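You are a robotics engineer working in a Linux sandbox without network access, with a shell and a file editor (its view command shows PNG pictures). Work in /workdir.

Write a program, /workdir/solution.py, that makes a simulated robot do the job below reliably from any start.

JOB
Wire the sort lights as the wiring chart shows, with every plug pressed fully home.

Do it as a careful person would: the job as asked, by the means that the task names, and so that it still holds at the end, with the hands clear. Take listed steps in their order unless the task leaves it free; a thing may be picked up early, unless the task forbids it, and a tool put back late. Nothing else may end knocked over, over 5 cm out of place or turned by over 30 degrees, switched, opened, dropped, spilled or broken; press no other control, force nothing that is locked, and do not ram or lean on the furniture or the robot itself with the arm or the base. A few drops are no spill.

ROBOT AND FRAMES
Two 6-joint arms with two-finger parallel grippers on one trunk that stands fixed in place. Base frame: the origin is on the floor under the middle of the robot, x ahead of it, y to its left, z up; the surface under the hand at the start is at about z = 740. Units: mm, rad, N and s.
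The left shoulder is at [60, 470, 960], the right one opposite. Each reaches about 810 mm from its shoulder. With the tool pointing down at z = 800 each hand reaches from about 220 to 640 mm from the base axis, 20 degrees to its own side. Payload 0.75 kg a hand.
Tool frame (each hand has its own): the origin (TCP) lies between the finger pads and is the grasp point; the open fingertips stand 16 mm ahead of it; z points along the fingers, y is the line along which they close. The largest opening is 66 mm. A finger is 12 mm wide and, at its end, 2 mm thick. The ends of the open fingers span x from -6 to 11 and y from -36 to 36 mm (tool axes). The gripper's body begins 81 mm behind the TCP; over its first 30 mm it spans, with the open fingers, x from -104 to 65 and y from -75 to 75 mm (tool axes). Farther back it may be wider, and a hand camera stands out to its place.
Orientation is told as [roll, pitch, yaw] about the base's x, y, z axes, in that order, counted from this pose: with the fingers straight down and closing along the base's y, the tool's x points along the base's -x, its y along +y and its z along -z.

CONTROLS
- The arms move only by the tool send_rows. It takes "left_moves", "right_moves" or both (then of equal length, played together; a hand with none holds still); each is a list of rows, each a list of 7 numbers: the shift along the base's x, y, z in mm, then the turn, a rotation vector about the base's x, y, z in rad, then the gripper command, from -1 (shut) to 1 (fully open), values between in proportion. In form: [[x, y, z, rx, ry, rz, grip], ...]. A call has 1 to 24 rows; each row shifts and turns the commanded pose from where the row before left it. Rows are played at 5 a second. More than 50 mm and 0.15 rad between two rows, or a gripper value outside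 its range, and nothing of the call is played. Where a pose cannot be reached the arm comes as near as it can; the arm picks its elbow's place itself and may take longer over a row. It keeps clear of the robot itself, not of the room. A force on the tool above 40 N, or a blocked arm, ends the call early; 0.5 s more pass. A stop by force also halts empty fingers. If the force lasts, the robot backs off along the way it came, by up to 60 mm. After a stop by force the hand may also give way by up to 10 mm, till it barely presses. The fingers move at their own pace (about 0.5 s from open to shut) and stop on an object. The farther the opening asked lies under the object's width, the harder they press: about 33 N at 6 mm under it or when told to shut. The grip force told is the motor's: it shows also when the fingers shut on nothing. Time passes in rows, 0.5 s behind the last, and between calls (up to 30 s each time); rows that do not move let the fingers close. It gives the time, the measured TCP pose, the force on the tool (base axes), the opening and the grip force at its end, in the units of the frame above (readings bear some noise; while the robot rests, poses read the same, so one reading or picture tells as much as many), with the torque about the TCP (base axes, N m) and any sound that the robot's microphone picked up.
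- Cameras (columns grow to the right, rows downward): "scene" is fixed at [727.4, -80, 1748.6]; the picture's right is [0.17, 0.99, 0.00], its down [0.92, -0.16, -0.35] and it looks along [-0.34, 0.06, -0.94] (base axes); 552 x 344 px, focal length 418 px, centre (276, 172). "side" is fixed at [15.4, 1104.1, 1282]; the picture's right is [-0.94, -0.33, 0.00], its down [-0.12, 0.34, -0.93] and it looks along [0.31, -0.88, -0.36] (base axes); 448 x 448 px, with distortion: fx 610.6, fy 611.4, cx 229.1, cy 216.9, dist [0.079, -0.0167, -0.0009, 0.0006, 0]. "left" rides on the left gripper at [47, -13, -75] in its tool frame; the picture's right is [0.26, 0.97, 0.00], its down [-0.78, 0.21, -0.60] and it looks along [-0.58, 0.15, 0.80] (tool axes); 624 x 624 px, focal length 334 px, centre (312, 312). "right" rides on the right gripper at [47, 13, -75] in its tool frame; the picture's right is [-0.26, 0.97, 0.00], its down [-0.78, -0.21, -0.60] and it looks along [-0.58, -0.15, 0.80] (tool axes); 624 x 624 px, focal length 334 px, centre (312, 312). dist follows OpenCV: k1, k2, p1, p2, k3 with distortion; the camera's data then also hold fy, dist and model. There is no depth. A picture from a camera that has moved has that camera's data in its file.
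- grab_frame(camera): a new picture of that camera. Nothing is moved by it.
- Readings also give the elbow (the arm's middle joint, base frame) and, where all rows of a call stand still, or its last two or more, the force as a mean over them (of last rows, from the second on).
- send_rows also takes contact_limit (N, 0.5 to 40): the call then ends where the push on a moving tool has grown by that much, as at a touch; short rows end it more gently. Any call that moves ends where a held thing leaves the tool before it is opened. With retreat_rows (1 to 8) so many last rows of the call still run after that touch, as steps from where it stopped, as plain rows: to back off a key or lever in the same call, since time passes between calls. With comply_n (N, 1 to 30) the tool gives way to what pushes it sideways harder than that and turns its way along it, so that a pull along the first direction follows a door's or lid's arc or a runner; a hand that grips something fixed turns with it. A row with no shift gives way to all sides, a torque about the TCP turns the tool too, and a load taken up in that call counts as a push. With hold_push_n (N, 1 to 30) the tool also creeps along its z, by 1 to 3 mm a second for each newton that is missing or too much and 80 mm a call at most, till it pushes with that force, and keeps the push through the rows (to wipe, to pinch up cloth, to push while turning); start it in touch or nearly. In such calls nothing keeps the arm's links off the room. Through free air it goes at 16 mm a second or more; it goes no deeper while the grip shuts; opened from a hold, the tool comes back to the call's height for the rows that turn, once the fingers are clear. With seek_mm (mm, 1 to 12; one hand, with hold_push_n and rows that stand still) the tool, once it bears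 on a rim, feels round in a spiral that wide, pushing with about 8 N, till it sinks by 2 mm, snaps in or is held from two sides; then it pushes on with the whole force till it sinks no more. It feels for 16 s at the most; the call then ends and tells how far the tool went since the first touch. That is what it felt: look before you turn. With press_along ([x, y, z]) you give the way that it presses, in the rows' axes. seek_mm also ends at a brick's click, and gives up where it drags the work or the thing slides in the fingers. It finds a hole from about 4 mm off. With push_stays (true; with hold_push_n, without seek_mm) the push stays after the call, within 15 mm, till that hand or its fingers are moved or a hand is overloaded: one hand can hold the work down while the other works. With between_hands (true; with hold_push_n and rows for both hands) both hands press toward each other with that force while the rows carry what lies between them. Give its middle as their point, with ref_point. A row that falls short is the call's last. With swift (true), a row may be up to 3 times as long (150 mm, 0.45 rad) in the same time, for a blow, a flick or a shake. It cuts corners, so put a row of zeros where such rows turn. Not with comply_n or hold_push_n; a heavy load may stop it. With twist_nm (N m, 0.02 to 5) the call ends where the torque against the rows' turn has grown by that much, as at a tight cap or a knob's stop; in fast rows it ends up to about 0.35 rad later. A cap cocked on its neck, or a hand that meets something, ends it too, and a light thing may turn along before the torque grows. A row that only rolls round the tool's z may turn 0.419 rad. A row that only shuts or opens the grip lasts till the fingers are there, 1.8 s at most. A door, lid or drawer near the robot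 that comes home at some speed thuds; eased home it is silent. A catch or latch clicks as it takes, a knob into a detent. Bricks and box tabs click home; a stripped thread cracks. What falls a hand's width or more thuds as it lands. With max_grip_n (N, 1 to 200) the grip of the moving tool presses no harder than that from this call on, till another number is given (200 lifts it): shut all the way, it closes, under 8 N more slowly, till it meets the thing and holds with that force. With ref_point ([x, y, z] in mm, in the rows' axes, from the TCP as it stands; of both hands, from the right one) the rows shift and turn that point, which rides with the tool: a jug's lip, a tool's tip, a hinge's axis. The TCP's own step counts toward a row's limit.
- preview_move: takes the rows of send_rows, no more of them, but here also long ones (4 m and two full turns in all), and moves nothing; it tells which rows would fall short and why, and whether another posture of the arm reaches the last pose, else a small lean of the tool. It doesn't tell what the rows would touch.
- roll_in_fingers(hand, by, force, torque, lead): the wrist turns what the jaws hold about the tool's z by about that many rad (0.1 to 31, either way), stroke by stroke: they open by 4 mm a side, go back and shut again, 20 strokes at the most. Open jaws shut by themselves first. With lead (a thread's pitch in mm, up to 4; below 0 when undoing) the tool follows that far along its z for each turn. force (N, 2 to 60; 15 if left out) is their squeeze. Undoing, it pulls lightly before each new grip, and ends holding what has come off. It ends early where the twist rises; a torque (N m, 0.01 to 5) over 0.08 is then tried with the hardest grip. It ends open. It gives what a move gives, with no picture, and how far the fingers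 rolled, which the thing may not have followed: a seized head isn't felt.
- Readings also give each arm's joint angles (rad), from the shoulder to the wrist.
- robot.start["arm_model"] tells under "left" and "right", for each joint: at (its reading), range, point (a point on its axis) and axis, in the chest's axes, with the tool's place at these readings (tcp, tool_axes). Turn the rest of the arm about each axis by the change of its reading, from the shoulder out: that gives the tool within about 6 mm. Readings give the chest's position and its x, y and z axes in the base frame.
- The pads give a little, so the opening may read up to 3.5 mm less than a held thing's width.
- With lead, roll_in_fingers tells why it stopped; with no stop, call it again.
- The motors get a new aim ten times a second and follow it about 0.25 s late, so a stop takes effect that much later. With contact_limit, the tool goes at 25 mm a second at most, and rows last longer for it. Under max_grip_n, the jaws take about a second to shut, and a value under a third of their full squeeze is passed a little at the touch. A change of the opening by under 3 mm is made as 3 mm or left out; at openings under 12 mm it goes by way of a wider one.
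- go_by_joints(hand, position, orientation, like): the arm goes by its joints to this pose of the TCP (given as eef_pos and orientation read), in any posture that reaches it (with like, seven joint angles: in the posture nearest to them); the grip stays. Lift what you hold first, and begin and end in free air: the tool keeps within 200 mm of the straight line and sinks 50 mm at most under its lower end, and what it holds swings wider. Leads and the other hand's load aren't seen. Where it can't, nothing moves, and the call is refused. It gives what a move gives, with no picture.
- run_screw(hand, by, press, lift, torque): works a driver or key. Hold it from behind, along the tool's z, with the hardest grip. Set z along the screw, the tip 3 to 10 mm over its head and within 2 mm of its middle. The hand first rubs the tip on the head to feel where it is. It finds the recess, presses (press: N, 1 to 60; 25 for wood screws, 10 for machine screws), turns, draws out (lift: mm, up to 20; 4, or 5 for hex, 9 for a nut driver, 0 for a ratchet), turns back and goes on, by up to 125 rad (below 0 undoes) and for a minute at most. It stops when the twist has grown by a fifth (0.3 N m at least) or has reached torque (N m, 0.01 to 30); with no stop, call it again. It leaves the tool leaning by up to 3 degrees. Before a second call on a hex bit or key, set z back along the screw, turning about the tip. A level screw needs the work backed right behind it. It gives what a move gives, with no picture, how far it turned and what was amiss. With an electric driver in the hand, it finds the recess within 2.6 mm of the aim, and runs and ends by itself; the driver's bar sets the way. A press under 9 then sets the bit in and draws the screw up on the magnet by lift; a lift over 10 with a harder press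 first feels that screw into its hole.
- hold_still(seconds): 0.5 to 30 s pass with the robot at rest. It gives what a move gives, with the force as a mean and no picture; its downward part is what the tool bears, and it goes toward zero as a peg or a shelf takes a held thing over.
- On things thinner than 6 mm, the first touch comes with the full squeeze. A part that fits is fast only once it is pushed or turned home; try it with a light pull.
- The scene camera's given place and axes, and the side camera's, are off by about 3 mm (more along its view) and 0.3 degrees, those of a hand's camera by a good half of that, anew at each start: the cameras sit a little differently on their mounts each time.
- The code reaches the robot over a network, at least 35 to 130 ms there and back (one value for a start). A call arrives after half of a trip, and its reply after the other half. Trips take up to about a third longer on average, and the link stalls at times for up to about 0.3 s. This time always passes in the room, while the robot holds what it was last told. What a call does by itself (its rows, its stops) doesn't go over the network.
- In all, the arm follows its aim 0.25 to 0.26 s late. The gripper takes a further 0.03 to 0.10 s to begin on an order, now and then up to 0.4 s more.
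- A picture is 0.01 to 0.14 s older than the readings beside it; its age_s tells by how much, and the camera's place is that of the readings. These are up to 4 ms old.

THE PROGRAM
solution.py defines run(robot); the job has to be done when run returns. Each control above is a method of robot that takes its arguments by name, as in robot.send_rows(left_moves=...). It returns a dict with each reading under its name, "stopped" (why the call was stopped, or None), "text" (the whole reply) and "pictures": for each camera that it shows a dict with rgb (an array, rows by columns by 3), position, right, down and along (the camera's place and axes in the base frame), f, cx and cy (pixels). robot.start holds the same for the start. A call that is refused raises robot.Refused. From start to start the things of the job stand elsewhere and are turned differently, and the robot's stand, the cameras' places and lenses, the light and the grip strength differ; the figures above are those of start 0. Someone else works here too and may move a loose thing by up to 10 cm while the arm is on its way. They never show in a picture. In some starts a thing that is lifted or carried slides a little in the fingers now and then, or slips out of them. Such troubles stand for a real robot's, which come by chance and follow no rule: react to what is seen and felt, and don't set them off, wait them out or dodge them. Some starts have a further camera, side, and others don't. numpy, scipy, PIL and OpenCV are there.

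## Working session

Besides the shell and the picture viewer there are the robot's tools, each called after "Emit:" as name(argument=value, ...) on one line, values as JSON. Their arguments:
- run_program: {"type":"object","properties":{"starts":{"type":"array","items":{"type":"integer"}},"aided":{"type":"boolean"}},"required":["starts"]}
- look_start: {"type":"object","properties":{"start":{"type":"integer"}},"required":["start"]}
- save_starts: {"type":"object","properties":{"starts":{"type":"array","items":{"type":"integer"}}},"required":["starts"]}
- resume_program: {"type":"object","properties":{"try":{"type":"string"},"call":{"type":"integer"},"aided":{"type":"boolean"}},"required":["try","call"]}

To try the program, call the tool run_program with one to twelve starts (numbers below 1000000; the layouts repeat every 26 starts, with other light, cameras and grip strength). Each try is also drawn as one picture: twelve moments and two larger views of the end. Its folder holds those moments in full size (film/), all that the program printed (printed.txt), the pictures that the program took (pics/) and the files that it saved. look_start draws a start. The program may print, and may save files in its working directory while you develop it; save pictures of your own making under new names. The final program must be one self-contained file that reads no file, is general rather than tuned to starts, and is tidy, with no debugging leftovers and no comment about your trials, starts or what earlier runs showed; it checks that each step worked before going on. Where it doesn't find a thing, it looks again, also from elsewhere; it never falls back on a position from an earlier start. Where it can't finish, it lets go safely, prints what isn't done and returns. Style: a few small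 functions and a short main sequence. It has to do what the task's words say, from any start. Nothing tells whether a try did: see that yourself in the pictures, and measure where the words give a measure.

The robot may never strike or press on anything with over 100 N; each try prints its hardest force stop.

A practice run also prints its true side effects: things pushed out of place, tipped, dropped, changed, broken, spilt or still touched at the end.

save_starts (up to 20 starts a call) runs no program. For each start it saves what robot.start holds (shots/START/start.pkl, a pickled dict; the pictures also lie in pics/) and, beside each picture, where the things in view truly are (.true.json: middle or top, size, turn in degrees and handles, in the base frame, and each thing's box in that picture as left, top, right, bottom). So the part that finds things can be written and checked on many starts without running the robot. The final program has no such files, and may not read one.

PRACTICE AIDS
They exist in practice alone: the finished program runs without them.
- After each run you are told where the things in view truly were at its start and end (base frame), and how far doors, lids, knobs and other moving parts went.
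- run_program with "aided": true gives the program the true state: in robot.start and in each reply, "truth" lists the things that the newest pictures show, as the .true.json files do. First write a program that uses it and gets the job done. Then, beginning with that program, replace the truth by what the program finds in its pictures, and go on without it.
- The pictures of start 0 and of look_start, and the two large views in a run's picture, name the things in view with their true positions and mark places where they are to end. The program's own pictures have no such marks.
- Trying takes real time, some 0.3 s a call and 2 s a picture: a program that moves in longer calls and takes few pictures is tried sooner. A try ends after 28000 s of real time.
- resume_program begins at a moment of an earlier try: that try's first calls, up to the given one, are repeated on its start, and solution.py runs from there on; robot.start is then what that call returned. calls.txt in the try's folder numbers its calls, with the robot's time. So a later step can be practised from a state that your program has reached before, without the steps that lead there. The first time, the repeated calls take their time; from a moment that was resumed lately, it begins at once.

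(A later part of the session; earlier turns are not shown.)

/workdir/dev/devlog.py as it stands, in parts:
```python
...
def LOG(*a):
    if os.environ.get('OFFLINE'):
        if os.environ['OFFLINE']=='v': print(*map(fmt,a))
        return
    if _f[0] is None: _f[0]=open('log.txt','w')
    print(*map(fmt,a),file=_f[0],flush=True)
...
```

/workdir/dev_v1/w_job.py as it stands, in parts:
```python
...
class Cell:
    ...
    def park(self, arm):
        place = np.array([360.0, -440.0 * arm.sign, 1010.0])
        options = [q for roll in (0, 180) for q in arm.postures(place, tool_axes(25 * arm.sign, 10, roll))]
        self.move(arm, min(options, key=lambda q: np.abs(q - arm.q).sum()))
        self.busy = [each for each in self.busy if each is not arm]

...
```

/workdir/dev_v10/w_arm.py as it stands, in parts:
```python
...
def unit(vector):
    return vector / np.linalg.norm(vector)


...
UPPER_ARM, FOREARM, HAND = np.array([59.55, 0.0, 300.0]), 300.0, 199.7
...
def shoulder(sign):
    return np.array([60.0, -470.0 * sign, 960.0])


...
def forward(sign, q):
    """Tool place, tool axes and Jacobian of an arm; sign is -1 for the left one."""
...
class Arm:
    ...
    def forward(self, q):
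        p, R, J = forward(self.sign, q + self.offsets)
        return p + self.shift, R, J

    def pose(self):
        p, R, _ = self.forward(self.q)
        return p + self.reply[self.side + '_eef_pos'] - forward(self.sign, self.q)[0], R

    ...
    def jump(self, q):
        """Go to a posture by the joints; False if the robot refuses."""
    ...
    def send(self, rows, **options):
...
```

View /workdir/runs/048_start215/film.png

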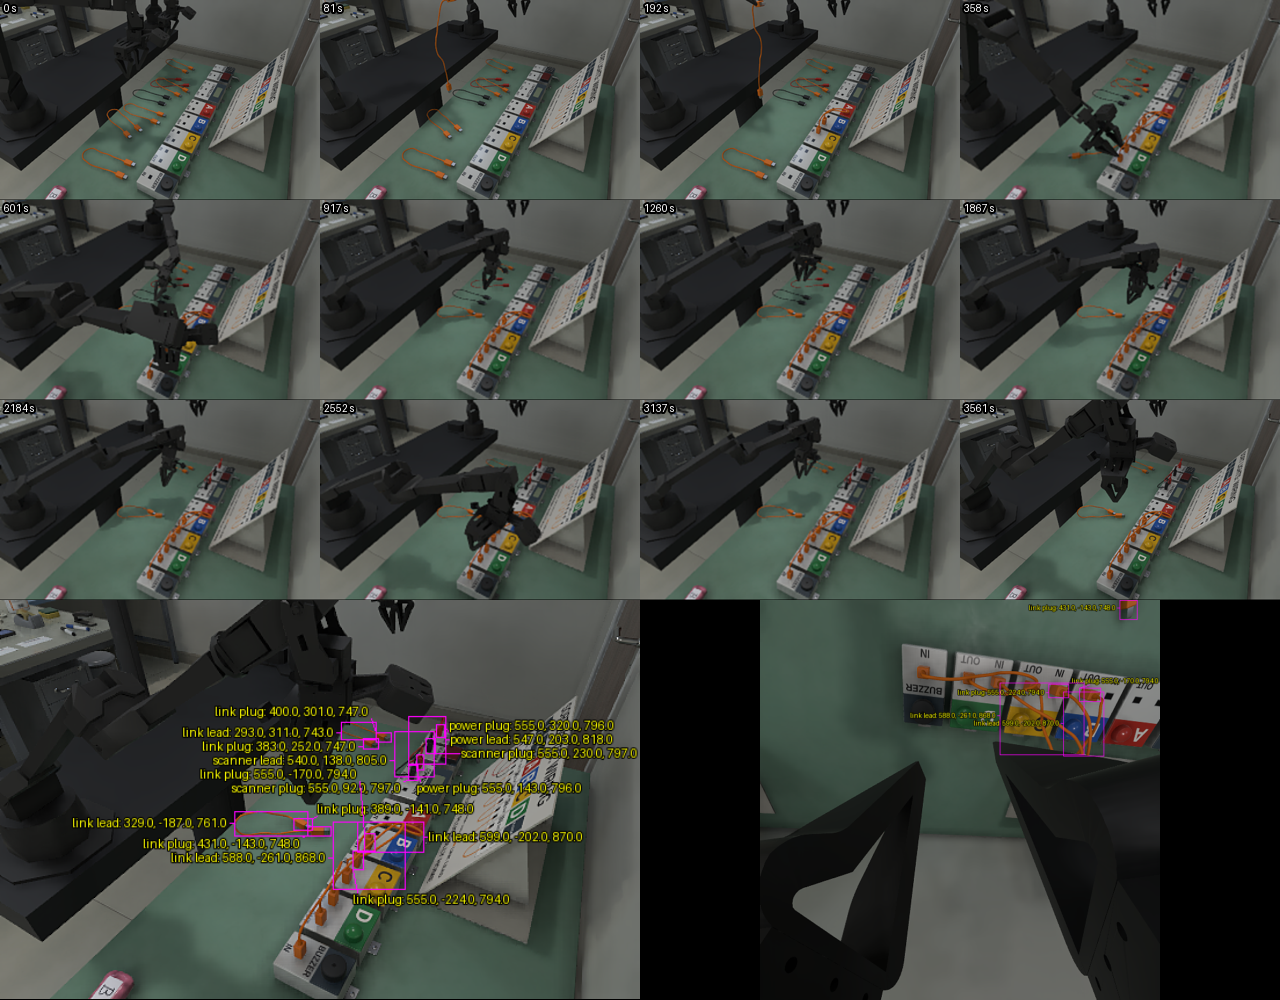

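```bash
cd /workdir && sed -n '486,680p' runs/048_start215/log.txt | grep -v -E "^(KEEP|  found|  spot|pic|register)" | cut -c1-210; grep -n "LOG" dev/w_arm.py | cut -c1-200
```

```text
  lying 0.71 748 [-14.  -1.  -1.] 0.71 748 [-14.  -1.  -1.] 0.64 751 [-15.  -9.  77.] 0.64 751 [-15.  -9.  77.]
near 0.71 [430.5 30.8 747.9] [-13.6 -0.7 -1.1] was [431.3 30.5 746.8] [-13.7 -2.0 -1.3]
CANT 0 -1.06 56
follow right 2 [407.3 32.7 774.6] [1.11 1.01 1.00 -0.60 0.96 -1.58] [0.000 -0.005 0.017 -0.003 -0.005 0.002] 443.30
follow right 2 [413.0 32.6 766.4] [1.10 1.04 0.98 -0.60 0.95 -1.59] [0.000 -0.003 0.011 -0.000 -0.004 -0.000] 444.30
  settle [-3.04 -1.21 1.14]
  settle [-0.92 0.58 -0.78]
follow right 3 [419.8 32.4 755.1] [1.09 1.07 0.95 -0.60 0.94 -1.59] [0.003 -0.003 0.005 -0.003 0.000 0.002] 446.30
CARRY A OUT 0 [314.3 -195.7 740.0] 
follow right 3 [412.5 32.8 815.7] [1.10 0.95 0.98 -0.57 1.02 -1.65] [0.004 0.004 0.011 -0.001 0.001 0.005] 448.90
follow right 7 [378.2 33.7 1000.0] [1.23 0.68 0.97 -0.77 1.28 -1.66] [-0.003 0.003 0.000 0.006 0.001 -0.010] 451.10
DRAW 0 0.60
  creep [349.3 32.7 1210.0] [351.9 29.7 1216.2] [-1.2, 1.0, 1.1] 460.10
jump right [344.1 -28.8 1250.2] [1.19 0.33 0.69 -0.52 1.45 -1.67] [-0.00 0.34 -0.68 -0.01 0.34 -0.18] 461.80
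jump right [336.4 -87.6 1255.0] [1.20 0.07 1.10 -0.65 1.34 -0.78] [-0.01 0.55 -1.07 0.01 0.59 -0.35] 463.20
jump right [328.6 -146.4 1213.1] [1.20 -0.15 1.53 -0.78 1.22 0.11] [-0.04 0.77 -1.51 0.07 0.87 -0.66] 464.70
jump right [320.9 -205.2 1126.0] [1.18 -0.31 1.98 -0.91 1.10 1.01] [-0.09 1.01 -1.96 0.14 1.10 -0.90] 466.10
jump right [314.3 -255.7 1030.0] [1.15 -0.34 2.32 -1.02 1.00 1.77] [-0.13 1.17 -2.30 0.24 1.21 -1.21] 467.50
jump right [314.3 -255.7 1030.0] [1.15 -0.34 2.32 -1.02 1.00 1.77] [-0.13 1.17 -2.30 0.24 1.21 -1.21] 468.30
TROUBLE holding the arm has not arrived 16.10
LAY DOWN [430.4 32.3 747.9] [-1.49 -0.74 -0.11] [-1.49 -0.74 -0.11]
jump right [403.6 -72.3 1026.1] [1.10 0.72 0.78 -0.71 1.78 -0.21] [-0.02 0.34 -0.76 -0.07 0.43 -0.28] 472.30
jump right [411.6 -15.1 895.0] [1.11 0.83 0.97 -0.64 1.34 -0.98] [-0.02 0.41 -0.95 0.05 0.53 -0.30] 473.70
jump right [418.2 32.7 785.7] [1.09 1.01 0.96 -0.58 0.98 -1.63] [-0.07 0.24 -0.95 0.34 0.73 -0.40] 474.90
jump right [418.2 32.7 785.7] [1.09 1.01 0.96 -0.58 0.98 -1.63] [-0.07 0.24 -0.95 0.34 0.73 -0.40] 475.80
  creep stopped [423.2 31.2 790.0] [423.0 31.3 900.4] [-3.8, -6.7, -2.6] stopped in row 24 (right hand): the arm was blocked; the commanded pose is now the measured one
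TROUBLE the arm has not arrived
WORK FREE right
  creep stopped [403.4 -112.1 1010.0] [420.7 5.7 933.0] [2.4, 3.1, 0.9] stopped in row 24 (right hand): the arm was blocked; the commanded pose is now the measured one
  row 60 79 6.18 [-1.40 -1.41 -0.34] [-0.258 0.290 0.200]
  creep [447.3 -32.8 878.9] [420.9 6.0 922.7] [-6.1, -8.6, -4.7] 495.30
  creep [474.3 -71.5 825.0] [425.8 3.0 928.7] [5.0, 7.5, 3.2] 496.40
  creep [406.1 -129.9 1010.0] [425.7 1.8 928.4] [5.3, 8.0, 3.4] 497.20
CHECK 401 step 497.20
jump right [366.0 32.8 885.1] [1.13 0.79 0.98 -0.34 1.19 -1.82] [-0.05 0.43 -0.95 0.04 0.57 -0.18] 499.20
  row 31 42 2.65 [-1.00 -0.68 -0.33] [-0.106 0.247 0.082]
look [410.4 32.3 747.9] 0.98 ('l', 451, -67, -40, 1.33) ('l', 460, -32, -80, 1.32) ('p', 437, 128, 30, 1.3)
  lying 0.65 748 [-44.   1.  -6.] 0.64 748 [-44.   2.  -6.] 0.62 752 [-42.  -8.  96.] 0.65 749 [-44.  -0.  97.]
  lying 0.69 750 [-83.  -9.  12.] 0.68 750 [-83. -10.  13.] 0.75 749 [-80.   4.  91.] 0.75 749 [-80.   4.  91.]
PLAN ['A OUT', 'B IN'] right 60 [449.4 -67.3 748.1] [-43.9 1.0 -5.7] 0.65 0.15 [0.97 0.99 1.06 -0.48 1.11 -1.29] 5.99
jump right [421.0 -48.2 844.4] [1.01 0.84 1.05 -0.44 1.28 -1.35] [-0.03 0.40 -1.01 0.11 0.64 -0.28] 502.20
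follow right 8 [428.4 -52.8 789.6] [0.99 0.93 1.07 -0.47 1.18 -1.30] [-0.03 0.31 -1.04 0.14 0.80 -0.35] 504.90
jump right [428.4 -52.8 789.6] [0.99 0.93 1.07 -0.47 1.18 -1.30] [-0.03 0.31 -1.04 0.14 0.80 -0.35] 505.70
TROUBLE the arm has not arrived
WORK FREE right
  creep stopped [405.5 -160.3 1010.0] [423.7 -39.7 898.6] [-5.2, -7.3, -3.2] stopped in row 24 (right hand): the arm was blocked; the commanded pose is now the measured one
  row 72 82 9.05 [0.01 -1.85 0.00] [-0.52 -0.03 -0.16]
  creep [449.2 -90.1 861.8] [425.8 -41.3 897.2] [4.0, 6.6, 1.4] 515.20
  creep [474.7 -140.4 825.0] [426.8 -41.9 897.4] [5.9, 8.2, 3.2] 516.00
  creep [406.7 -161.3 1010.0] [427.1 -42.0 897.7] [4.9, 8.5, 3.7] 516.80
CHECK 412 step 516.80
jump right [401.2 -49.7 897.7] [0.89 0.72 1.01 -0.01 1.38 -1.64] [0.02 0.52 -0.98 -0.08 0.58 -0.02] 518.90
  row 0 24 0.00 [0.000 0.000 0.000] [0.000 0.000 0.000]
look [430.7 -66.7 749.0] 0.96 ('l', 451, -64, -40, 1.33) ('l', 460, -31, -80, 1.32) ('s', 398, -64, 0, 1.24) ('s', 401, -11, 0, 0.99)
  lying 0.74 750 [-45.   9.   5.] 0.74 750 [-45.   9.   5.] 0.77 752 [-44.  -4. 109.] 0.78 752 [-45.   5. 109.]
  lying 0.76 746 [-81.   1.  11.] 0.78 747 [-80.   8.  10.] 0.79 748 [-80.  -2.  88.] 0.78 749 [-80.   5.  88.]
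PLAN ['A OUT', 'B IN'] right 52 [448.6 -63.9 750.1] [-44.6 9.4 5.5] 0.74 0.09 [0.97 1.00 1.04 -0.47 1.14 -1.29] 7.33
jump right [420.7 -44.6 847.5] [1.01 0.85 1.01 -0.43 1.31 -1.35] [-0.04 0.39 -0.97 0.11 0.63 -0.24] 523.00
follow right 8 [428.0 -49.3 792.7] [1.00 0.94 1.04 -0.45 1.20 -1.30] [-0.03 0.31 -1.00 0.13 0.77 -0.30] 525.60
jump right [428.0 -49.3 792.7] [1.00 0.94 1.04 -0.45 1.20 -1.30] [-0.03 0.31 -1.00 0.13 0.77 -0.30] 526.40
TROUBLE the arm has not arrived
WORK FREE right
  creep stopped [414.0 -158.3 1010.0] [437.2 -39.9 898.1] [-4.8, -6.0, -1.0] stopped in row 24 (right hand): the arm was blocked; the commanded pose is now the measured one
  row 99 102 5.77 [-0.12 -1.58 0.04] [-0.39 -0.02 -0.04]
  creep [456.0 -88.7 861.5] [440.1 -42.6 898.1] [6.7, 9.3, 2.8] 537.60
  creep [474.8 -137.5 825.0] [441.6 -43.8 897.8] [6.2, 9.2, 3.1] 538.40
  creep [417.1 -162.7 1010.0] [441.9 -44.1 897.8] [6.2, 8.5, 4.4] 539.20
CHECK 425 step 539.20
jump right [401.3 -46.7 897.7] [0.90 0.73 1.00 -0.01 1.38 -1.63] [0.01 0.49 -0.96 -0.06 0.58 -0.03] 541.30
  row 24 33 2.64 [-0.51 -0.51 -0.52] [-0.232 0.194 0.081]
look [430.8 -63.7 749.0] 0.96 ('l', 451, -65, -40, 1.32) ('l', 461, -32, -80, 1.31) ('s', 397, -65, 0, 1.24) ('s', 403, -13, 0, 0.99)
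  lying 0.79 750 [-45.  12.   5.] 0.78 750 [-45.  11.   5.] 0.76 752 [-44.  -3. 110.] 0.78 752 [-45.   5. 109.]
  lying 0.78 746 [-81.   0.  11.] 0.82 747 [-80.   9.  10.] 0.80 749 [-80.   1.  88.] 0.80 750 [-80.   7.  88.]
PLAN ['A OUT', 'B IN'] right 68 [448.8 -64.6 750.3] [-44.8 11.5 5.3] 0.79 0.09 [0.86 0.97 1.01 -0.12 1.12 -1.56] 10.54
jump right [435.7 -54.7 854.0] [0.87 0.83 0.96 -0.11 1.31 -1.58] [-0.00 0.41 -0.92 0.02 0.62 -0.05] 544.90
follow right 8 [438.4 -56.5 797.3] [0.87 0.91 1.01 -0.11 1.19 -1.56] [-0.01 0.34 -0.98 0.03 0.73 -0.07] 547.50
jump right [438.4 -56.5 797.3] [0.87 0.91 1.01 -0.11 1.19 -1.56] [-0.01 0.34 -0.98 0.03 0.73 -0.07] 548.30
TROUBLE the arm has not arrived
WORK FREE right
  creep stopped [420.7 -163.4 1010.0] [446.6 -44.8 886.8] [2.3, 4.2, 0.9] stopped in row 24 (right hand): the arm was blocked; the commanded pose is now the measured one
  row 63 75 3.65 [-0.50 -1.21 -0.02] [-0.279 0.036 0.098]
  creep [460.7 -94.8 855.9] [448.0 -46.5 886.0] [7.4, 7.9, 2.7] 559.80
  creep [474.9 -144.9 825.0] [448.4 -46.5 886.5] [6.9, 7.8, 3.7] 560.60
  creep [421.9 -164.5 1010.0] [448.9 -46.8 886.5] [7.1, 8.6, 2.7] 561.40
CHECK 438 step 561.40
jump right [401.4 -48.2 897.7] [0.89 0.72 1.00 -0.01 1.38 -1.64] [-0.03 0.50 -0.94 -0.05 0.51 -0.00] 563.50
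  row 56 73 7.25 [0.22 -1.77 -0.06] [-0.40 -0.08 -0.06]
look [430.9 -65.2 749.0] 0.94 ('l', 450, -62, -40, 1.33) ('l', 459, -29, -80, 1.31) ('s', 399, -64, 0, 1.22) ('s', 402, -11, 0, 0.98)
  lying 0.79 748 [-44.  -3.   3.] 0.85 751 [-45.  14.   2.] 0.84 750 [-44.  -2. 106.] 0.84 752 [-45.  10. 106.]
  lying 0.83 747 [-81.   5.   7.] 0.83 747 [-81.   4.   7.] 0.86 749 [-80.   3.  92.] 0.87 749 [-80.   2.  92.]
PLAN ['A OUT', 'B IN'] left 56 [458.5 -28.7 747.0] [-81.1 4.7 7.3] 0.83 0.00 [0.82 1.00 1.08 0.40 0.66 2.21] 0.00
jump right [360.0 -440.0 1010.0] [0.03 -0.28 2.05 0.15 1.19 -0.35] [-0.11 1.53 -2.01 0.59 1.02 0.11] 567.60
jump left [453.1 5.5 843.5] [0.79 0.77 1.21 0.37 0.76 2.24] [0.001 -0.004 0.005 -0.009 0.003 0.004] 569.60
follow left 2 [454.5 -3.2 788.8] [0.80 0.89 1.18 0.40 0.67 2.20] [0.002 0.004 -0.011 -0.006 0.012 0.005] 570.60
  row 0 6 0.00 [0.000 0.000 0.000] [0.000 0.000 0.000]
  lying 0.53 747 [-83.   7.  -7.] 0.66 747 [-82.   6. -10.] 0.74 748 [-80.   2.  91.] 0.74 748 [-80.   2.  91.]
near 0.74 [460.6 -30.3 748.3] [-80.5 2.0 90.9] was [458.5 -28.7 747.0] [-81.1 4.7 7.3]
CANT 0 90.86 56
follow left 2 [456.9 -8.5 775.4] [0.80 0.92 1.19 0.48 0.61 2.12] [0.002 0.005 -0.007 -0.009 0.003 0.001] 571.90
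follow left 2 [457.8 -13.7 766.9] [0.81 0.95 1.16 0.48 0.61 2.13] [0.001 0.002 -0.002 -0.003 0.003 0.007] 572.90
  settle [-0.82 1.08 1.50]
  settle [0.34 0.62 1.36]
follow left 4 [458.9 -20.0 755.2] [0.81 0.99 1.11 0.48 0.60 2.14] [0.000 -0.006 0.012 -0.003 -0.009 0.000] 575.20
TROUBLE holding this hand cannot bring the plug to its socket as it holds it 13.00
LAY DOWN [387.3 -134.4 747.0] [-25.0 -0.0 0.0] [-25.0 35.0 25.0]
follow left 3 [456.9 -15.1 815.4] [0.81 0.86 1.15 0.41 0.68 2.22] [-0.000 0.014 -0.009 -0.005 0.013 -0.003] 589.00
jump left [430.6 -53.4 812.1] [1.00 0.80 1.37 -0.48 0.20 1.59] [0.000 0.008 0.001 0.000 0.011 -0.002] 591.00
REFUSED left [1.00 0.81 1.37 -0.48 0.21 1.58] [0.97 0.85 1.39 -1.36 -0.29 0.96] [405.8 -92.7 815.4]
follow left 7 [405.8 -92.7 815.4] [0.97 0.85 1.39 -1.36 -0.29 0.96] [0.000 0.002 -0.002 -0.026 0.006 0.019] 594.50
REFUSED left [0.97 0.86 1.39 -1.39 -0.28 0.98] [0.93 1.01 1.01 -2.12 -0.71 0.42] [384.5 -126.5 818.1]
follow left 6 [384.5 -126.5 818.1] [0.93 1.01 1.01 -2.12 -0.71 0.42] [-0.001 0.001 0.007 0.001 0.007 -0.006] 597.60
follow left 5 [384.5 -126.5 773.1] [0.93 1.11 0.98 -2.05 -0.68 0.33] [-0.000 -0.014 0.001 -0.001 0.005 -0.007] 599.20
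TROUBLE this hand cannot bring the plug to its socket as it holds it
CHECK 462 step 604.50
jump left [368.1 -45.1 861.2] [0.90 0.66 1.48 -2.23 -0.60 -1.43] [-0.001 0.005 0.000 -0.007 0.003 0.004] 606.80
  row 0 2 0.00 [0.000 0.000 0.000] [0.000 0.000 0.000]
look [367.3 -134.4 747.0] 0.97 ('l', 382, -139, -10, 1.24) ('l', 427, -143, 30, 1.23) ('s', 400, -10, 0, 1.26) ('s', 396, -58, 0, 1.22)
  lying 0.69 748 [-14.   3.  -8.] 0.69 748 [-14.   3.  -8.] 0.83 749 [-13.   2.  93.] 0.83 749 [-13.   2.  93.]
  lying 0.76 748 [29. -2. -6.] 0.73 750 [23.  7. -9.] 0.71 750 [28. -1. 95.] 0.76 751 [23.  6. 93.]
PLAN ['A OUT', 'B IN'] right 56 [426.0 -143.6 748.5] [28.5 -2.1 -6.2] 0.76 0.02 [0.78 0.58 2.03 1.23 -0.22 2.30] 2.56
jump left [360.0 440.0 1010.0] [0.08 -0.28 2.05 0.01 1.18 -0.41] [-0.000 -0.016 0.001 -0.003 0.003 -0.001] 611.60
jump right [505.1 -313.0 896.9] [-0.08 0.58 1.67 1.26 1.31 0.36] [0.10 0.67 -1.65 -0.28 0.90 0.79] 613.70
jump right [447.9 -238.0 868.7] [0.28 0.28 2.18 1.70 0.53 0.88] [-0.05 0.98 -2.16 -1.00 1.69 1.29] 615.40
jump right [390.4 -162.9 840.5] [0.81 0.29 2.14 2.13 -0.24 1.40] [-0.20 0.98 -2.13 -2.04 2.46 1.68] 617.00
jump right [390.4 -162.9 840.5] [0.81 0.29 2.14 2.13 -0.24 1.40] [-0.20 0.98 -2.13 -2.04 2.46 1.68] 617.80
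TROUBLE the arm has not arrived
WORK FREE right
  creep stopped [440.6 -246.0 1010.0] [483.4 -174.0 890.1] [-8.4, -6.5, -3.7] stopped in row 24 (right hand): the arm was blocked; the commanded pose is now the measured one
  row 0 26 0.00 [0.000 0.000 0.000] [0.000 0.000 0.000]
  creep [479.2 -186.6 857.6] [483.4 -174.0 890.0] [-8.9, -6.5, -4.2] 632.50
  creep [475.0 -199.2 825.0] [483.4 -174.0 890.0] [-8.5, -7.7, -3.8] 633.30
  creep [446.4 -253.8 1010.0] [483.4 -174.0 890.0] [-9.7, -6.0, -4.0] 634.10
CHECK 476 step 634.10
jump right [423.5 -164.6 931.0] [0.65 0.60 1.13 0.14 1.60 2.30] [-0.02 0.65 -1.09 0.08 0.61 0.14] 636.40
jump right [371.6 -156.4 891.8] [0.65 0.36 1.67 0.38 1.06 1.63] [0.01 0.88 -1.64 0.01 1.14 0.30] 637.80
jump right [371.6 -156.4 891.8] [0.65 0.36 1.67 0.38 1.06 1.63] [0.01 0.88 -1.64 0.01 1.14 0.29] 638.60
TROUBLE the arm has not arrived
WORK FREE right
  creep stopped [409.5 -207.2 1010.0] [441.4 -118.7 908.3] [8.5, 6.8, 3.1] stopped in row 24 (right hand): the arm was blocked; the commanded pose is now the measured one
  row 61 74 4.75 [-1.06 -0.56 -0.37] [-0.27 0.30 0.11]
  creep [458.1 -158.9 866.6] [441.8 -117.7 899.9] [-8.5, -5.5, -4.3] 649.70
  creep [475.0 -199.2 825.0] [447.2 -122.4 904.0] [7.9, 5.4, 1.7] 650.70
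  creep [421.1 -217.7 1010.0] [447.1 -122.8 904.5] [9.1, 6.2, 2.6] 651.50
CHECK 485 step 651.50
jump right [371.6 -156.4 891.8] [0.64 0.36 1.67 0.38 1.06 1.63] [-0.03 0.85 -1.64 0.08 1.04 0.28] 654.40
  row 75 89 5.42 [-1.04 -0.89 -0.30] [-0.204 0.297 0.211]
look [362.0 -138.9 749.0] 0.98 ('l', 424, -148, 20, 1.3) ('l', 381, -139, -10, 1.28) ('s', 396, -13, 0, 1.26) ('s', 394, -59, 0, 1.21)
  lying 0.75 750 [-16.   8. -14.] 0.78 749 [-14.   4. -14.] 0.86 748 [-13.   2.  90.] 0.90 747 [-13.   2.  91.]
  lying 0.62 750 [ 24.  12. -15.] 0.63 746 [29. -5. -6.] 0.66 749 [27. -0. 89.] 0.62 751 [23. 14. 87.]
PLAN ['A OUT', 'B IN'] right 64 [423.9 -145.5 745.7] [28.9 -5.2 -6.3] 0.63 0.00 [0.77 0.58 1.99 1.92 -0.18 1.59] 5.38
jump right [392.2 -163.0 840.3] [0.79 0.30 2.08 2.62 -0.30 0.90] [-0.08 0.89 -2.05 -2.44 2.10 2.05] 659.30
jump right [458.9 -92.5 868.7] [0.49 0.68 1.37 0.93 1.05 2.34] [0.09 0.53 -1.34 -0.32 0.49 0.74] 662.00
jump right [429.6 -125.5 827.3] [0.55 0.48 1.95 1.56 0.42 1.84] [0.03 0.73 -1.92 -0.95 1.11 1.24] 663.50
jump right [400.4 -158.5 785.8] [0.78 0.46 2.06 2.19 -0.20 1.33] [-0.18 0.77 -2.03 -1.78 1.89 1.74] 665.00
jump right [400.4 -158.5 785.8] [0.78 0.46 2.06 2.19 -0.20 1.33] [-0.18 0.77 -2.03 -1.78 1.89 1.74] 665.80
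TROUBLE the arm has not arrived
WORK FREE right
  creep [471.9 -169.7 1010.0] [520.0 -53.8 896.3] [-8.9, -5.7, -3.5] 667.90
CHECK 494 step 667.90
jump right [370.3 -156.4 891.8] [0.65 0.36 1.68 0.38 1.06 1.63] [0.00 0.84 -1.64 -0.01 1.02 0.52] 670.80
  row 72 91 3.59 [-0.82 -0.49 -0.16] [-0.177 0.242 0.214]
look [360.7 -138.9 749.0] 0.96 ('l', 424, -148, 20, 1.3) ('l', 382, -140, -10, 1.28) ('s', 394, -59, 0, 1.24)
  lying 0.79 749 [-14.   4. -13.] 0.72 750 [-16.   8. -14.] 0.83 747 [-14.   2.  91.] 0.82 747 [-13.   2.  91.]
  lying 0.69 748 [ 27.   1. -11.] 0.71 750 [ 24.   9. -14.] 0.66 749 [25.  6. 90.] 0.72 752 [23. 14. 88.]
PLAN ['A OUT', 'B IN'] right 56 [382.1 -141.0 749.1] [-14.2 4.3 -13.4] 0.79 0.00 [1.00 0.64 1.82 -0.75 0.67 -1.17] 2.00
jump right [348.1 -132.4 845.3] [1.05 0.42 1.84 -0.60 0.85 -1.32] [-0.08 0.83 -1.81 0.27 1.36 -0.45] 675.30
TROUBLE stopped in row 19 (right hand): the arm was blocked; the commanded pose is now the measured one
WORK FREE right
  creep [382.7 -182.4 1010.0] [392.4 -71.9 917.0] [4.2, 4.7, 0.2] 681.80
CHECK 500 step 681.80
jump right [332.8 -123.5 897.7] [0.91 0.36 1.62 -0.01 1.12 -1.59] [0.01 0.88 -1.59 -0.05 1.08 -0.05] 684.60
  row 0 0 0.00 [0.000 0.000 0.000] [0.000 0.000 0.000]
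look [362.3 -140.4 749.0] 0.97 ('l', 381, -140, -10, 1.29) ('l', 283, -221, 50, 0.96) ('s', 393, -59, 0, 1.23)
  lying 0.76 749 [-12.  -1. -11.] 0.78 750 [-15.   8. -12.] 0.82 749 [-13.   1.  93.] 0.82 749 [-13.   1.  93.]
PLAN ['A OUT', 'B IN'] right 72 [381.0 -140.9 749.2] [-12.8 0.7 92.7] 0.82 0.66 [0.90 0.62 1.77 -0.37 0.65 -1.60] 14.52
jump right [358.3 -135.7 850.2] [0.94 0.41 1.76 -0.28 0.86 -1.69] [-0.02 0.84 -1.73 0.13 1.35 -0.12] 688.30
131:        [LOG('HEARD', line) for line in sounds]  # DEV
189:            LOG('REFUSED', self.side, self.q, q, self.forward(q)[0])  # DEV
191:        LOG('jump', self.side, self.forward(q)[0], q, self.q - q, self.reply['time_s'])  # DEV
232:        LOG('follow', self.side, len(path), self.forward(path[-1])[0], path[-1], self.q - path[-1], self.reply['time_s'])  # DEV
273:            LOG('  creep stopped', p, self.pose()[0], self.reply[self.side + '_force'], self.reply['stopped'])  # DEV
275:        LOG('  creep', p, self.pose()[0], self.reply[self.side + '_force'], self.reply['time_s'])  # DEV
299:            LOG('  settle', error)  # DEV
```

```bash
cd /workdir/dev && grep -h "^DRAW" ../runs/04[0-8]*/log.txt | cut -c1-40 | sort | uniq -c; python3 - <<'E'
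import glob,re,numpy as np
rows=[]
for f in sorted(glob.glob('/workdir/runs/04[0-8]*/log.txt')):
    if '215' in f: continue
    since=99; ctx=''
    for l in open(f):
        if l.startswith('DRAW'): since=0
        if l.split()[0] in('DRAW','LAY','CARRY','PLAN','CHECK','CANT','SEATED'): ctx=' '.join(l.split()[:1]+l.split()[2:3]*(l.startswith('CHECK')))
        if l.startswith(('jump','follow')):
            since+=1
            B=[np.array(b.split(),float) for b in re.findall(r'\[([^\]]*)\]',l)]
            rows.append((B[1][2],B[1][2]+B[2][2],ctx,since,f[14:26],l.split()[0],B[0]))
print(len(rows))
for lim in (0.6,0.7,0.8,0.9):
    from collections import Counter
    print(lim,Counter(r[2] for r in rows if r[0]<lim))
for r in sorted(rows,key=lambda r:r[1])[:25]: print(*r)
E
grep -n "def swing" -A14 w_arm.py; grep -n "^def draw_free" -A14 w_job.py; grep -n "^def work_free" -A32 w_job.py
cat > after.py <<'E'
arm=cell.arms[1]
def show(t): LOG('EXP',t,arm.q,arm.pose()[0],arm.reply['stopped'],arm.reply['text'][:300].replace('\n','|'))
show('start')
for k in range(2):
    q=arm.q.copy(); q[1:3]=0.25,0.5
    arm.jump(q); show('high')
    p,R,_=arm.forward(q); out=unit(p-HAND*R[:,2]-shoulder(arm.sign)); down=unit(np.cross(out,np.cross(out,Z)))
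    try:
        arm.send([np.r_[15*out,0*Z]]*2+[np.zeros(6)]+[np.r_[25*down-15*out,0*Z]]*6)
    except Trouble: pass
    show('bent')
    if arm.q[2]>0.4: break
arm.aim=None
cell.park(arm); show('parked')
END=True
E
echo "048_start215 401" > resume.txt
```

```text
      4 DRAW -0.50 0
      9 DRAW -0.50 0.60
      2 DRAW -1 0
      4 DRAW 0 -0.60
    211 DRAW 0 0
     49 DRAW 0 0.60
13293
0.6 Counter({'PLAN': 8, 'DRAW': 5})
0.7 Counter({'PLAN': 38, 'DRAW': 14, 'CARRY': 1})
0.8 Counter({'PLAN': 141, 'DRAW': 27, 'LAY': 19, 'CARRY': 7, 'CANT': 6, 'CHECK step': 5})
0.9 Counter({'PLAN': 319, 'DRAW': 48, 'LAY': 37, 'CARRY': 37, 'CANT': 36, 'CHECK step': 23, '': 8})
0.45 0.448 PLAN 16 040_start130 jump [407.2 111.6 843.9]
0.5 0.48 DRAW 1 042_start168 jump [ 346.6   67.7 1251.1]
0.5 0.482 DRAW 1 048_start220 jump [ 345.1   66.3 1245.8]
0.52 0.523 PLAN 213 040_start134 jump [467.3 -69.8 852.3]
0.51 0.523 DRAW 2 048_start220 follow [ 335.8   21.2 1240.6]
0.53 0.545 DRAW 2 042_start168 follow [ 336.9   22.1 1240.6]
0.56 0.5630000000000001 PLAN 15 042_start155 jump [378.    8.4 854.5]
0.57 0.564 PLAN 125 040_start134 jump [478.6 -70.9 852.9]
0.57 0.566 DRAW 1 048_start218 jump [ 294.3   11.6 1261.5]
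0.55 0.5720000000000001 PLAN 72 040_start134 jump [328.1 -34.4 843.8]
0.58 0.576 PLAN 21 042_start155 jump [380.7  16.6 854. ]
0.58 0.577 PLAN 16 048_start230 jump [448.3  50.9 855.1]
0.56 0.5810000000000001 PLAN 41 040_start134 jump [389.5 -66.8 844.7]
0.62 0.588 PLAN 15 042_start147 follow [375.   15.7 854.7]
0.61 0.609 DRAW 1 048_start222 jump [ 300.6   20.3 1262.3]
0.62 0.61 CARRY 58 040_start134 follow [ 353.9  -11.5 1000. ]
0.61 0.612 PLAN 109 040_start134 jump [485.3 -76.1 854.3]
0.6 0.617 PLAN 14 042_start146 jump [442.6 -16.6 855.8]
0.62 0.629 PLAN 78 040_start134 jump [394.7 -51.5 845.2]
0.62 0.629 PLAN 14 042_start143 jump [405.4  62.  849.4]
0.64 0.63 DRAW 1 048_start221 jump [ 342.7   95.1 1260.6]
0.65 0.631 PLAN 214 040_start134 follow [466.  -71.1 795.4]
0.62 0.631 PLAN 226 040_start134 jump [414.9 -20.1 849.4]
0.62 0.631 DRAW 1 042_start147 jump [ 347.7   40.4 1258.1]
0.62 0.635 DRAW 3 041_start137 jump [ 313.3 -171.6 1030. ]
168:    def swing(self, q, goal, hump=0.0):
169-        """Postures that turn the wrist's joints evenly while the tool goes straight, or over a hump, to the goal."""
170-        a, b, path = self.forward(q)[0], self.forward(goal)[0], []
171-        count = int(max(np.linalg.norm(b - a) / 28, np.abs(goal - q).max() / 0.13)) + 1
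172-        for t in np.arange(1, count + 1) / count:
173-            between, wanted = q + t * (goal - q), a + t * (b - a) + hump * np.sin(np.pi * t) * Z
174-            for _ in range(3):
175-                p, _, J = self.forward(between)
176-                between[:3] += np.linalg.solve(J[:3, :3].T @ J[:3, :3] + 3000 * np.eye(3), J[:3, :3].T @ (wanted - p))
177-                between[2] = max(between[2], 0.5)
178-            path.append(between)
179-        return path[:-1] + [goal]
180-
181-    def jump(self, q):
182-        """Go to a posture by the joints; False if the robot refuses."""
617:def draw_free(cell, arm):
618-    """Raise a lead gently till it hangs clear of all others; tells whether it has come free."""
619-    p, R = arm.pose()
620-    for pitch, yaw in itertools.product((0, -0.5, -1, 0.5), (0, 0.6, -0.6)):
621-        top = cell.bench(200, p[1]) + 470 * Z, rot(yaw * arm.sign * Z) @ rot(pitch * Y) @ R
622-        path = arm.straight(arm.q, *top)
623-        if path and all(map(roomy, path)):
624-            LOG('DRAW', pitch, yaw)  # DEV
625-            return arm.creep(*top)
626-    LOG('DRAW impossible', p, arm.q)  # DEV
627-    return False
628-
629-
630-def seat(cell, arm, held, names, anchor):
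631-    """Bring the held plug to one of these sockets and press it home, or at least lay it where that can be done.
745:def work_free(cell, arm):
746-    """Lift a hand gently. While a cord holds it back: give the cord slack, turn the hand another way, and try again."""
747-    p, R = arm.pose()
748-    loops = [np.mean([cell.socket(name)[1] for name in names]) for _, *names in CHART if not progress(cell, names)[0]]
749-    toward = np.clip(min((y - p[1] for y in loops), key=abs, default=0), -100, 100)
750-    slack, heading = cell.bench(75, p[1] + toward) + 85 * Z, np.degrees(np.arctan2(-R[0, 1], R[1, 1]))
751-    for yaw, tilt in ((0, 0), (70, 0), (0, 30), (-70, 0), (0, -30), (90, 30), (0, 0), (-90, 30), (0, 0)):
752-        p, R = arm.pose()
753-        if arm.creep(p + (parking_place(arm.sign) - p) * [0.3, 0.3, 1], R):
754-            arm.hindered = False
755-            return
756-        KEEP('dbg', cell.picture(arm))  # DEV
757-        arm.creep((arm.pose()[0] + slack) / 2, R)
758-        arm.creep(slack, tool_axes(heading + yaw, tilt))
759-    raise Caught(f'something holds the {arm.side} hand fast')
760-
761-
762-def recover(cell, task, trouble):
763-    """Say what went wrong, open the hand that was at work and lift it clear."""
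764-    print(f'{task}: {trouble}')
765-    LOG('TROUBLE', trouble)  # DEV
766-    for arm in cell.busy:
767-        try:
768-            arm.set_opening(max(arm.opening, 32))
769-            if arm.pose()[0][2] < 900:
770-                arm.back_off(35, 40)
771-        except Trouble as further:
772-            print(f'lifting the {arm.side} hand: {further}')
773-        if arm.hindered:
774-            LOG('WORK FREE', arm.side)  # DEV
775-            work_free(cell, arm)
776-
777-
```

Emit:
resume_program(try="048_start215", call=401)

```text
start 215: the program ran to its end; ended at 512 s after 5 calls; force stops 1, the hardest at 49 N; side effects: none; picture: runs/049_start215/film.png
truly, at the start (base frame, mm): power lead middle [327.0, 93.0, 743.0]; power plug middle [385.0, 161.0, 746.0], turned -69.0 degrees; power plug middle [442.0, 128.0, 746.0], turned -64.0 degrees; scanner lead middle [297.0, -39.0, 743.0]; scanner plug middle [398.0, -12.0, 746.0], turned -89.0 degrees; scanner plug middle [399.0, -64.0, 746.0], turned -89.0 degrees; link lead middle [293.0, 311.0, 743.0]; link plug middle [400.0, 301.0, 747.0], turned -109.0 degrees; link plug middle [383.0, 252.0, 747.0], turned -109.0 degrees; link lead middle [347.0, 89.0, 747.0]; link plug middle [457.0, 84.0, 748.0], turned -106.0 degrees; link plug middle [437.0, 32.0, 747.0], turned -104.0 degrees; link lead middle [327.0, -156.0, 743.0]; link plug middle [432.0, -132.0, 747.0], turned -91.0 degrees; link plug middle [431.0, -184.0, 747.0], turned -91.0 degrees; link lead middle [282.0, -237.0, 743.0]
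truly, at the end (base frame, mm): power lead middle [330.0, 93.0, 743.0]; power plug middle [389.0, 166.0, 746.0], turned -63.0 degrees; power plug middle [442.0, 128.0, 746.0], turned -64.0 degrees; scanner lead middle [297.0, -39.0, 743.0]; scanner plug middle [398.0, -12.0, 746.0], turned -89.0 degrees; scanner plug middle [399.0, -64.0, 746.0], turned -89.0 degrees; link lead middle [293.0, 311.0, 743.0]; link plug middle [400.0, 301.0, 747.0], turned -109.0 degrees; link plug middle [383.0, 252.0, 747.0], turned -109.0 degrees; link lead middle [352.0, 35.0, 760.0]; link plug middle [441.0, -27.0, 752.0], turned 51.0 degrees; link plug middle [431.0, 4.0, 755.0], turned 74.0 degrees; link lead middle [599.0, -202.0, 870.0]; link plug middle [555.0, -224.0, 794.0], turned -90.0 degrees; link plug middle [555.0, -170.0, 794.0], turned 90.0 degrees; link lead middle [588.0, -261.0, 868.0]
```

```bash
cd /workdir; grep EXP runs/049_start215/log.txt; cat dev/after.py; wc -l dev/w_*.py; ls dev
```

```text
EXP start [0.98 1.18 0.04 -0.23 1.82 -2.08] [425.7 1.8 928.4] None time_s: 497.2|left_eef_pos: [365.8, 448.4, 1014.1]|left_orientation: [-0.077, 0.195, 2.651]|left_force: [-0.8, 0.4, -0.1]|left_ft_torque: [0.02, -0.1, -0.03]|left_opening: 66.0|left_grip_force: 0.0|left_joint angles: [0.065, -0.293, 0.0, 2.049, 0.01, 1.176, 2.719]|left_elbow: [30.0, 472.0, 1263.9]|r
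EXP high [0.98 0.24 0.52 -0.24 1.82 -2.08] [341.3 -134.5 1289.2] None time_s: 505.9|left_eef_pos: [366.0, 448.3, 1013.8]|left_orientation: [-0.077, 0.194, 2.651]|left_force: [-0.5, 0.1, -0.8]|left_ft_torque: [0.03, -0.05, 0.03]|left_opening: 66.0|left_grip_force: 0.1|left_joint angles: [0.065, -0.293, 0.0, 2.049, 0.01, 1.176, 2.719]|left_elbow: [30.1, 471.8, 1264.0]|r
EXP bent [0.98 0.32 0.30 -0.24 1.92 -2.10] [336.8 -139.7 1308.0] None time_s: 506.8|left_eef_pos: [366.0, 448.3, 1013.8]|left_orientation: [-0.077, 0.194, 2.651]|left_force: [-0.6, 0.7, 0.3]|left_ft_torque: [0.03, -0.05, 0.01]|left_opening: 66.0|left_grip_force: 0.1|left_joint angles: [0.065, -0.293, 0.0, 2.049, 0.01, 1.176, 2.719]|left_elbow: [30.1, 471.8, 1264.0]|ri
EXP high [0.98 0.24 0.50 -0.24 1.92 -2.11] [330.9 -150.3 1283.3] None time_s: 507.9|left_eef_pos: [366.0, 448.3, 1013.8]|left_orientation: [-0.077, 0.194, 2.651]|left_force: [-1.1, 0.4, -0.5]|left_ft_torque: [0.03, -0.06, -0.02]|left_opening: 66.0|left_grip_force: 0.1|left_joint angles: [0.065, -0.293, 0.0, 2.049, 0.01, 1.176, 2.719]|left_elbow: [30.1, 471.8, 1264.0]|
EXP bent [0.98 0.33 0.28 -0.25 2.03 -2.14] [327.0 -154.4 1299.1] None time_s: 508.7|left_eef_pos: [366.0, 448.3, 1013.8]|left_orientation: [-0.077, 0.194, 2.651]|left_force: [-0.6, 0.2, -0.4]|left_ft_torque: [0.08, -0.11, 0.02]|left_opening: 66.0|left_grip_force: 0.1|left_joint angles: [0.065, -0.293, 0.0, 2.049, 0.01, 1.176, 2.719]|left_elbow: [30.1, 471.8, 1264.0]|r
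EXP parked [0.03 -0.30 2.05 0.15 1.20 -0.35] [358.5 -440.2 1015.0] None time_s: 511.5|left_eef_pos: [366.0, 448.3, 1013.8]|left_orientation: [-0.077, 0.196, 2.651]|left_force: [-1.4, -0.3, 0.2]|left_ft_torque: [0.02, -0.05, -0.02]|left_opening: 66.0|left_grip_force: 0.1|left_joint angles: [0.065, -0.293, 0.0, 2.049, 0.01, 1.176, 2.719]|left_elbow: [30.1, 471.8, 1264.0]|
arm=cell.arms[1]
def show(t): LOG('EXP',t,arm.q,arm.pose()[0],arm.reply['stopped'],arm.reply['text'][:300].replace('\n','|'))
show('start')
for k in range(2):
    q=arm.q.copy(); q[1:3]=0.25,0.5
    arm.jump(q); show('high')
    p,R,_=arm.forward(q); out=unit(p-HAND*R[:,2]-shoulder(arm.sign)); down=unit(np.cross(out,np.cross(out,Z)))
    try:
        arm.send([np.r_[15*out,0*Z]]*2+[np.zeros(6)]+[np.r_[25*down-15*out,0*Z]]*6)
    except Trouble: pass
    show('bent')
    if arm.q[2]>0.4: break
arm.aim=None
cell.park(arm); show('parked')
END=True
  312 dev/w_arm.py
  195 dev/w_cell.py
  242 dev/w_eye.py
  872 dev/w_job.py
  249 dev/w_plug.py
 1870 total
__pycache__
a.png
after.py
b.png
ba.pkl
base.py
build.py
c.png
c0.py
cal.pkl
cal0.py
cal1.py
dev_err.py
devlog.py
e1.py
e2.py
e3.py
ed.py
exp.py
k.py
kin.py
m0.png
m1.png
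m2.png
mont.py
near2.npy
ortho.py
p.py
plot.py
pm.py
reg.pkl
replay.py
resume.txt
rowfit0.py
s.sh
st2.py
st3.py
st4.py
st5.py
st6.py
st7.py
st8.py
t_c.py
t_cal.py
t_chart.py
t_col.py
t_cr.py
t_dep.py
t_df.py
t_fill.py
t_flip.py
t_h.py
t_h2.py
t_held.py
t_hp.py
t_keep.py
t_land.py
t_land2.py
t_lay.py
t_len.py
t_m.py
t_mer.py
t_near.py
t_near2.py
t_ov.py
t_pb.py
t_pr.py
t_q.py
t_reach.py
t_rec.py
t_reg.py
t_rest.py
t_rev.py
t_row.py
t_sc.py
t_sc2.py
t_smoke.py
t_spot.py
t_spot2.py
t_stand.py
t_v.py
t_z.py
v.py
w_arm.py
w_cell.py
w_eye.py
w_job.py
w_plug.py
```

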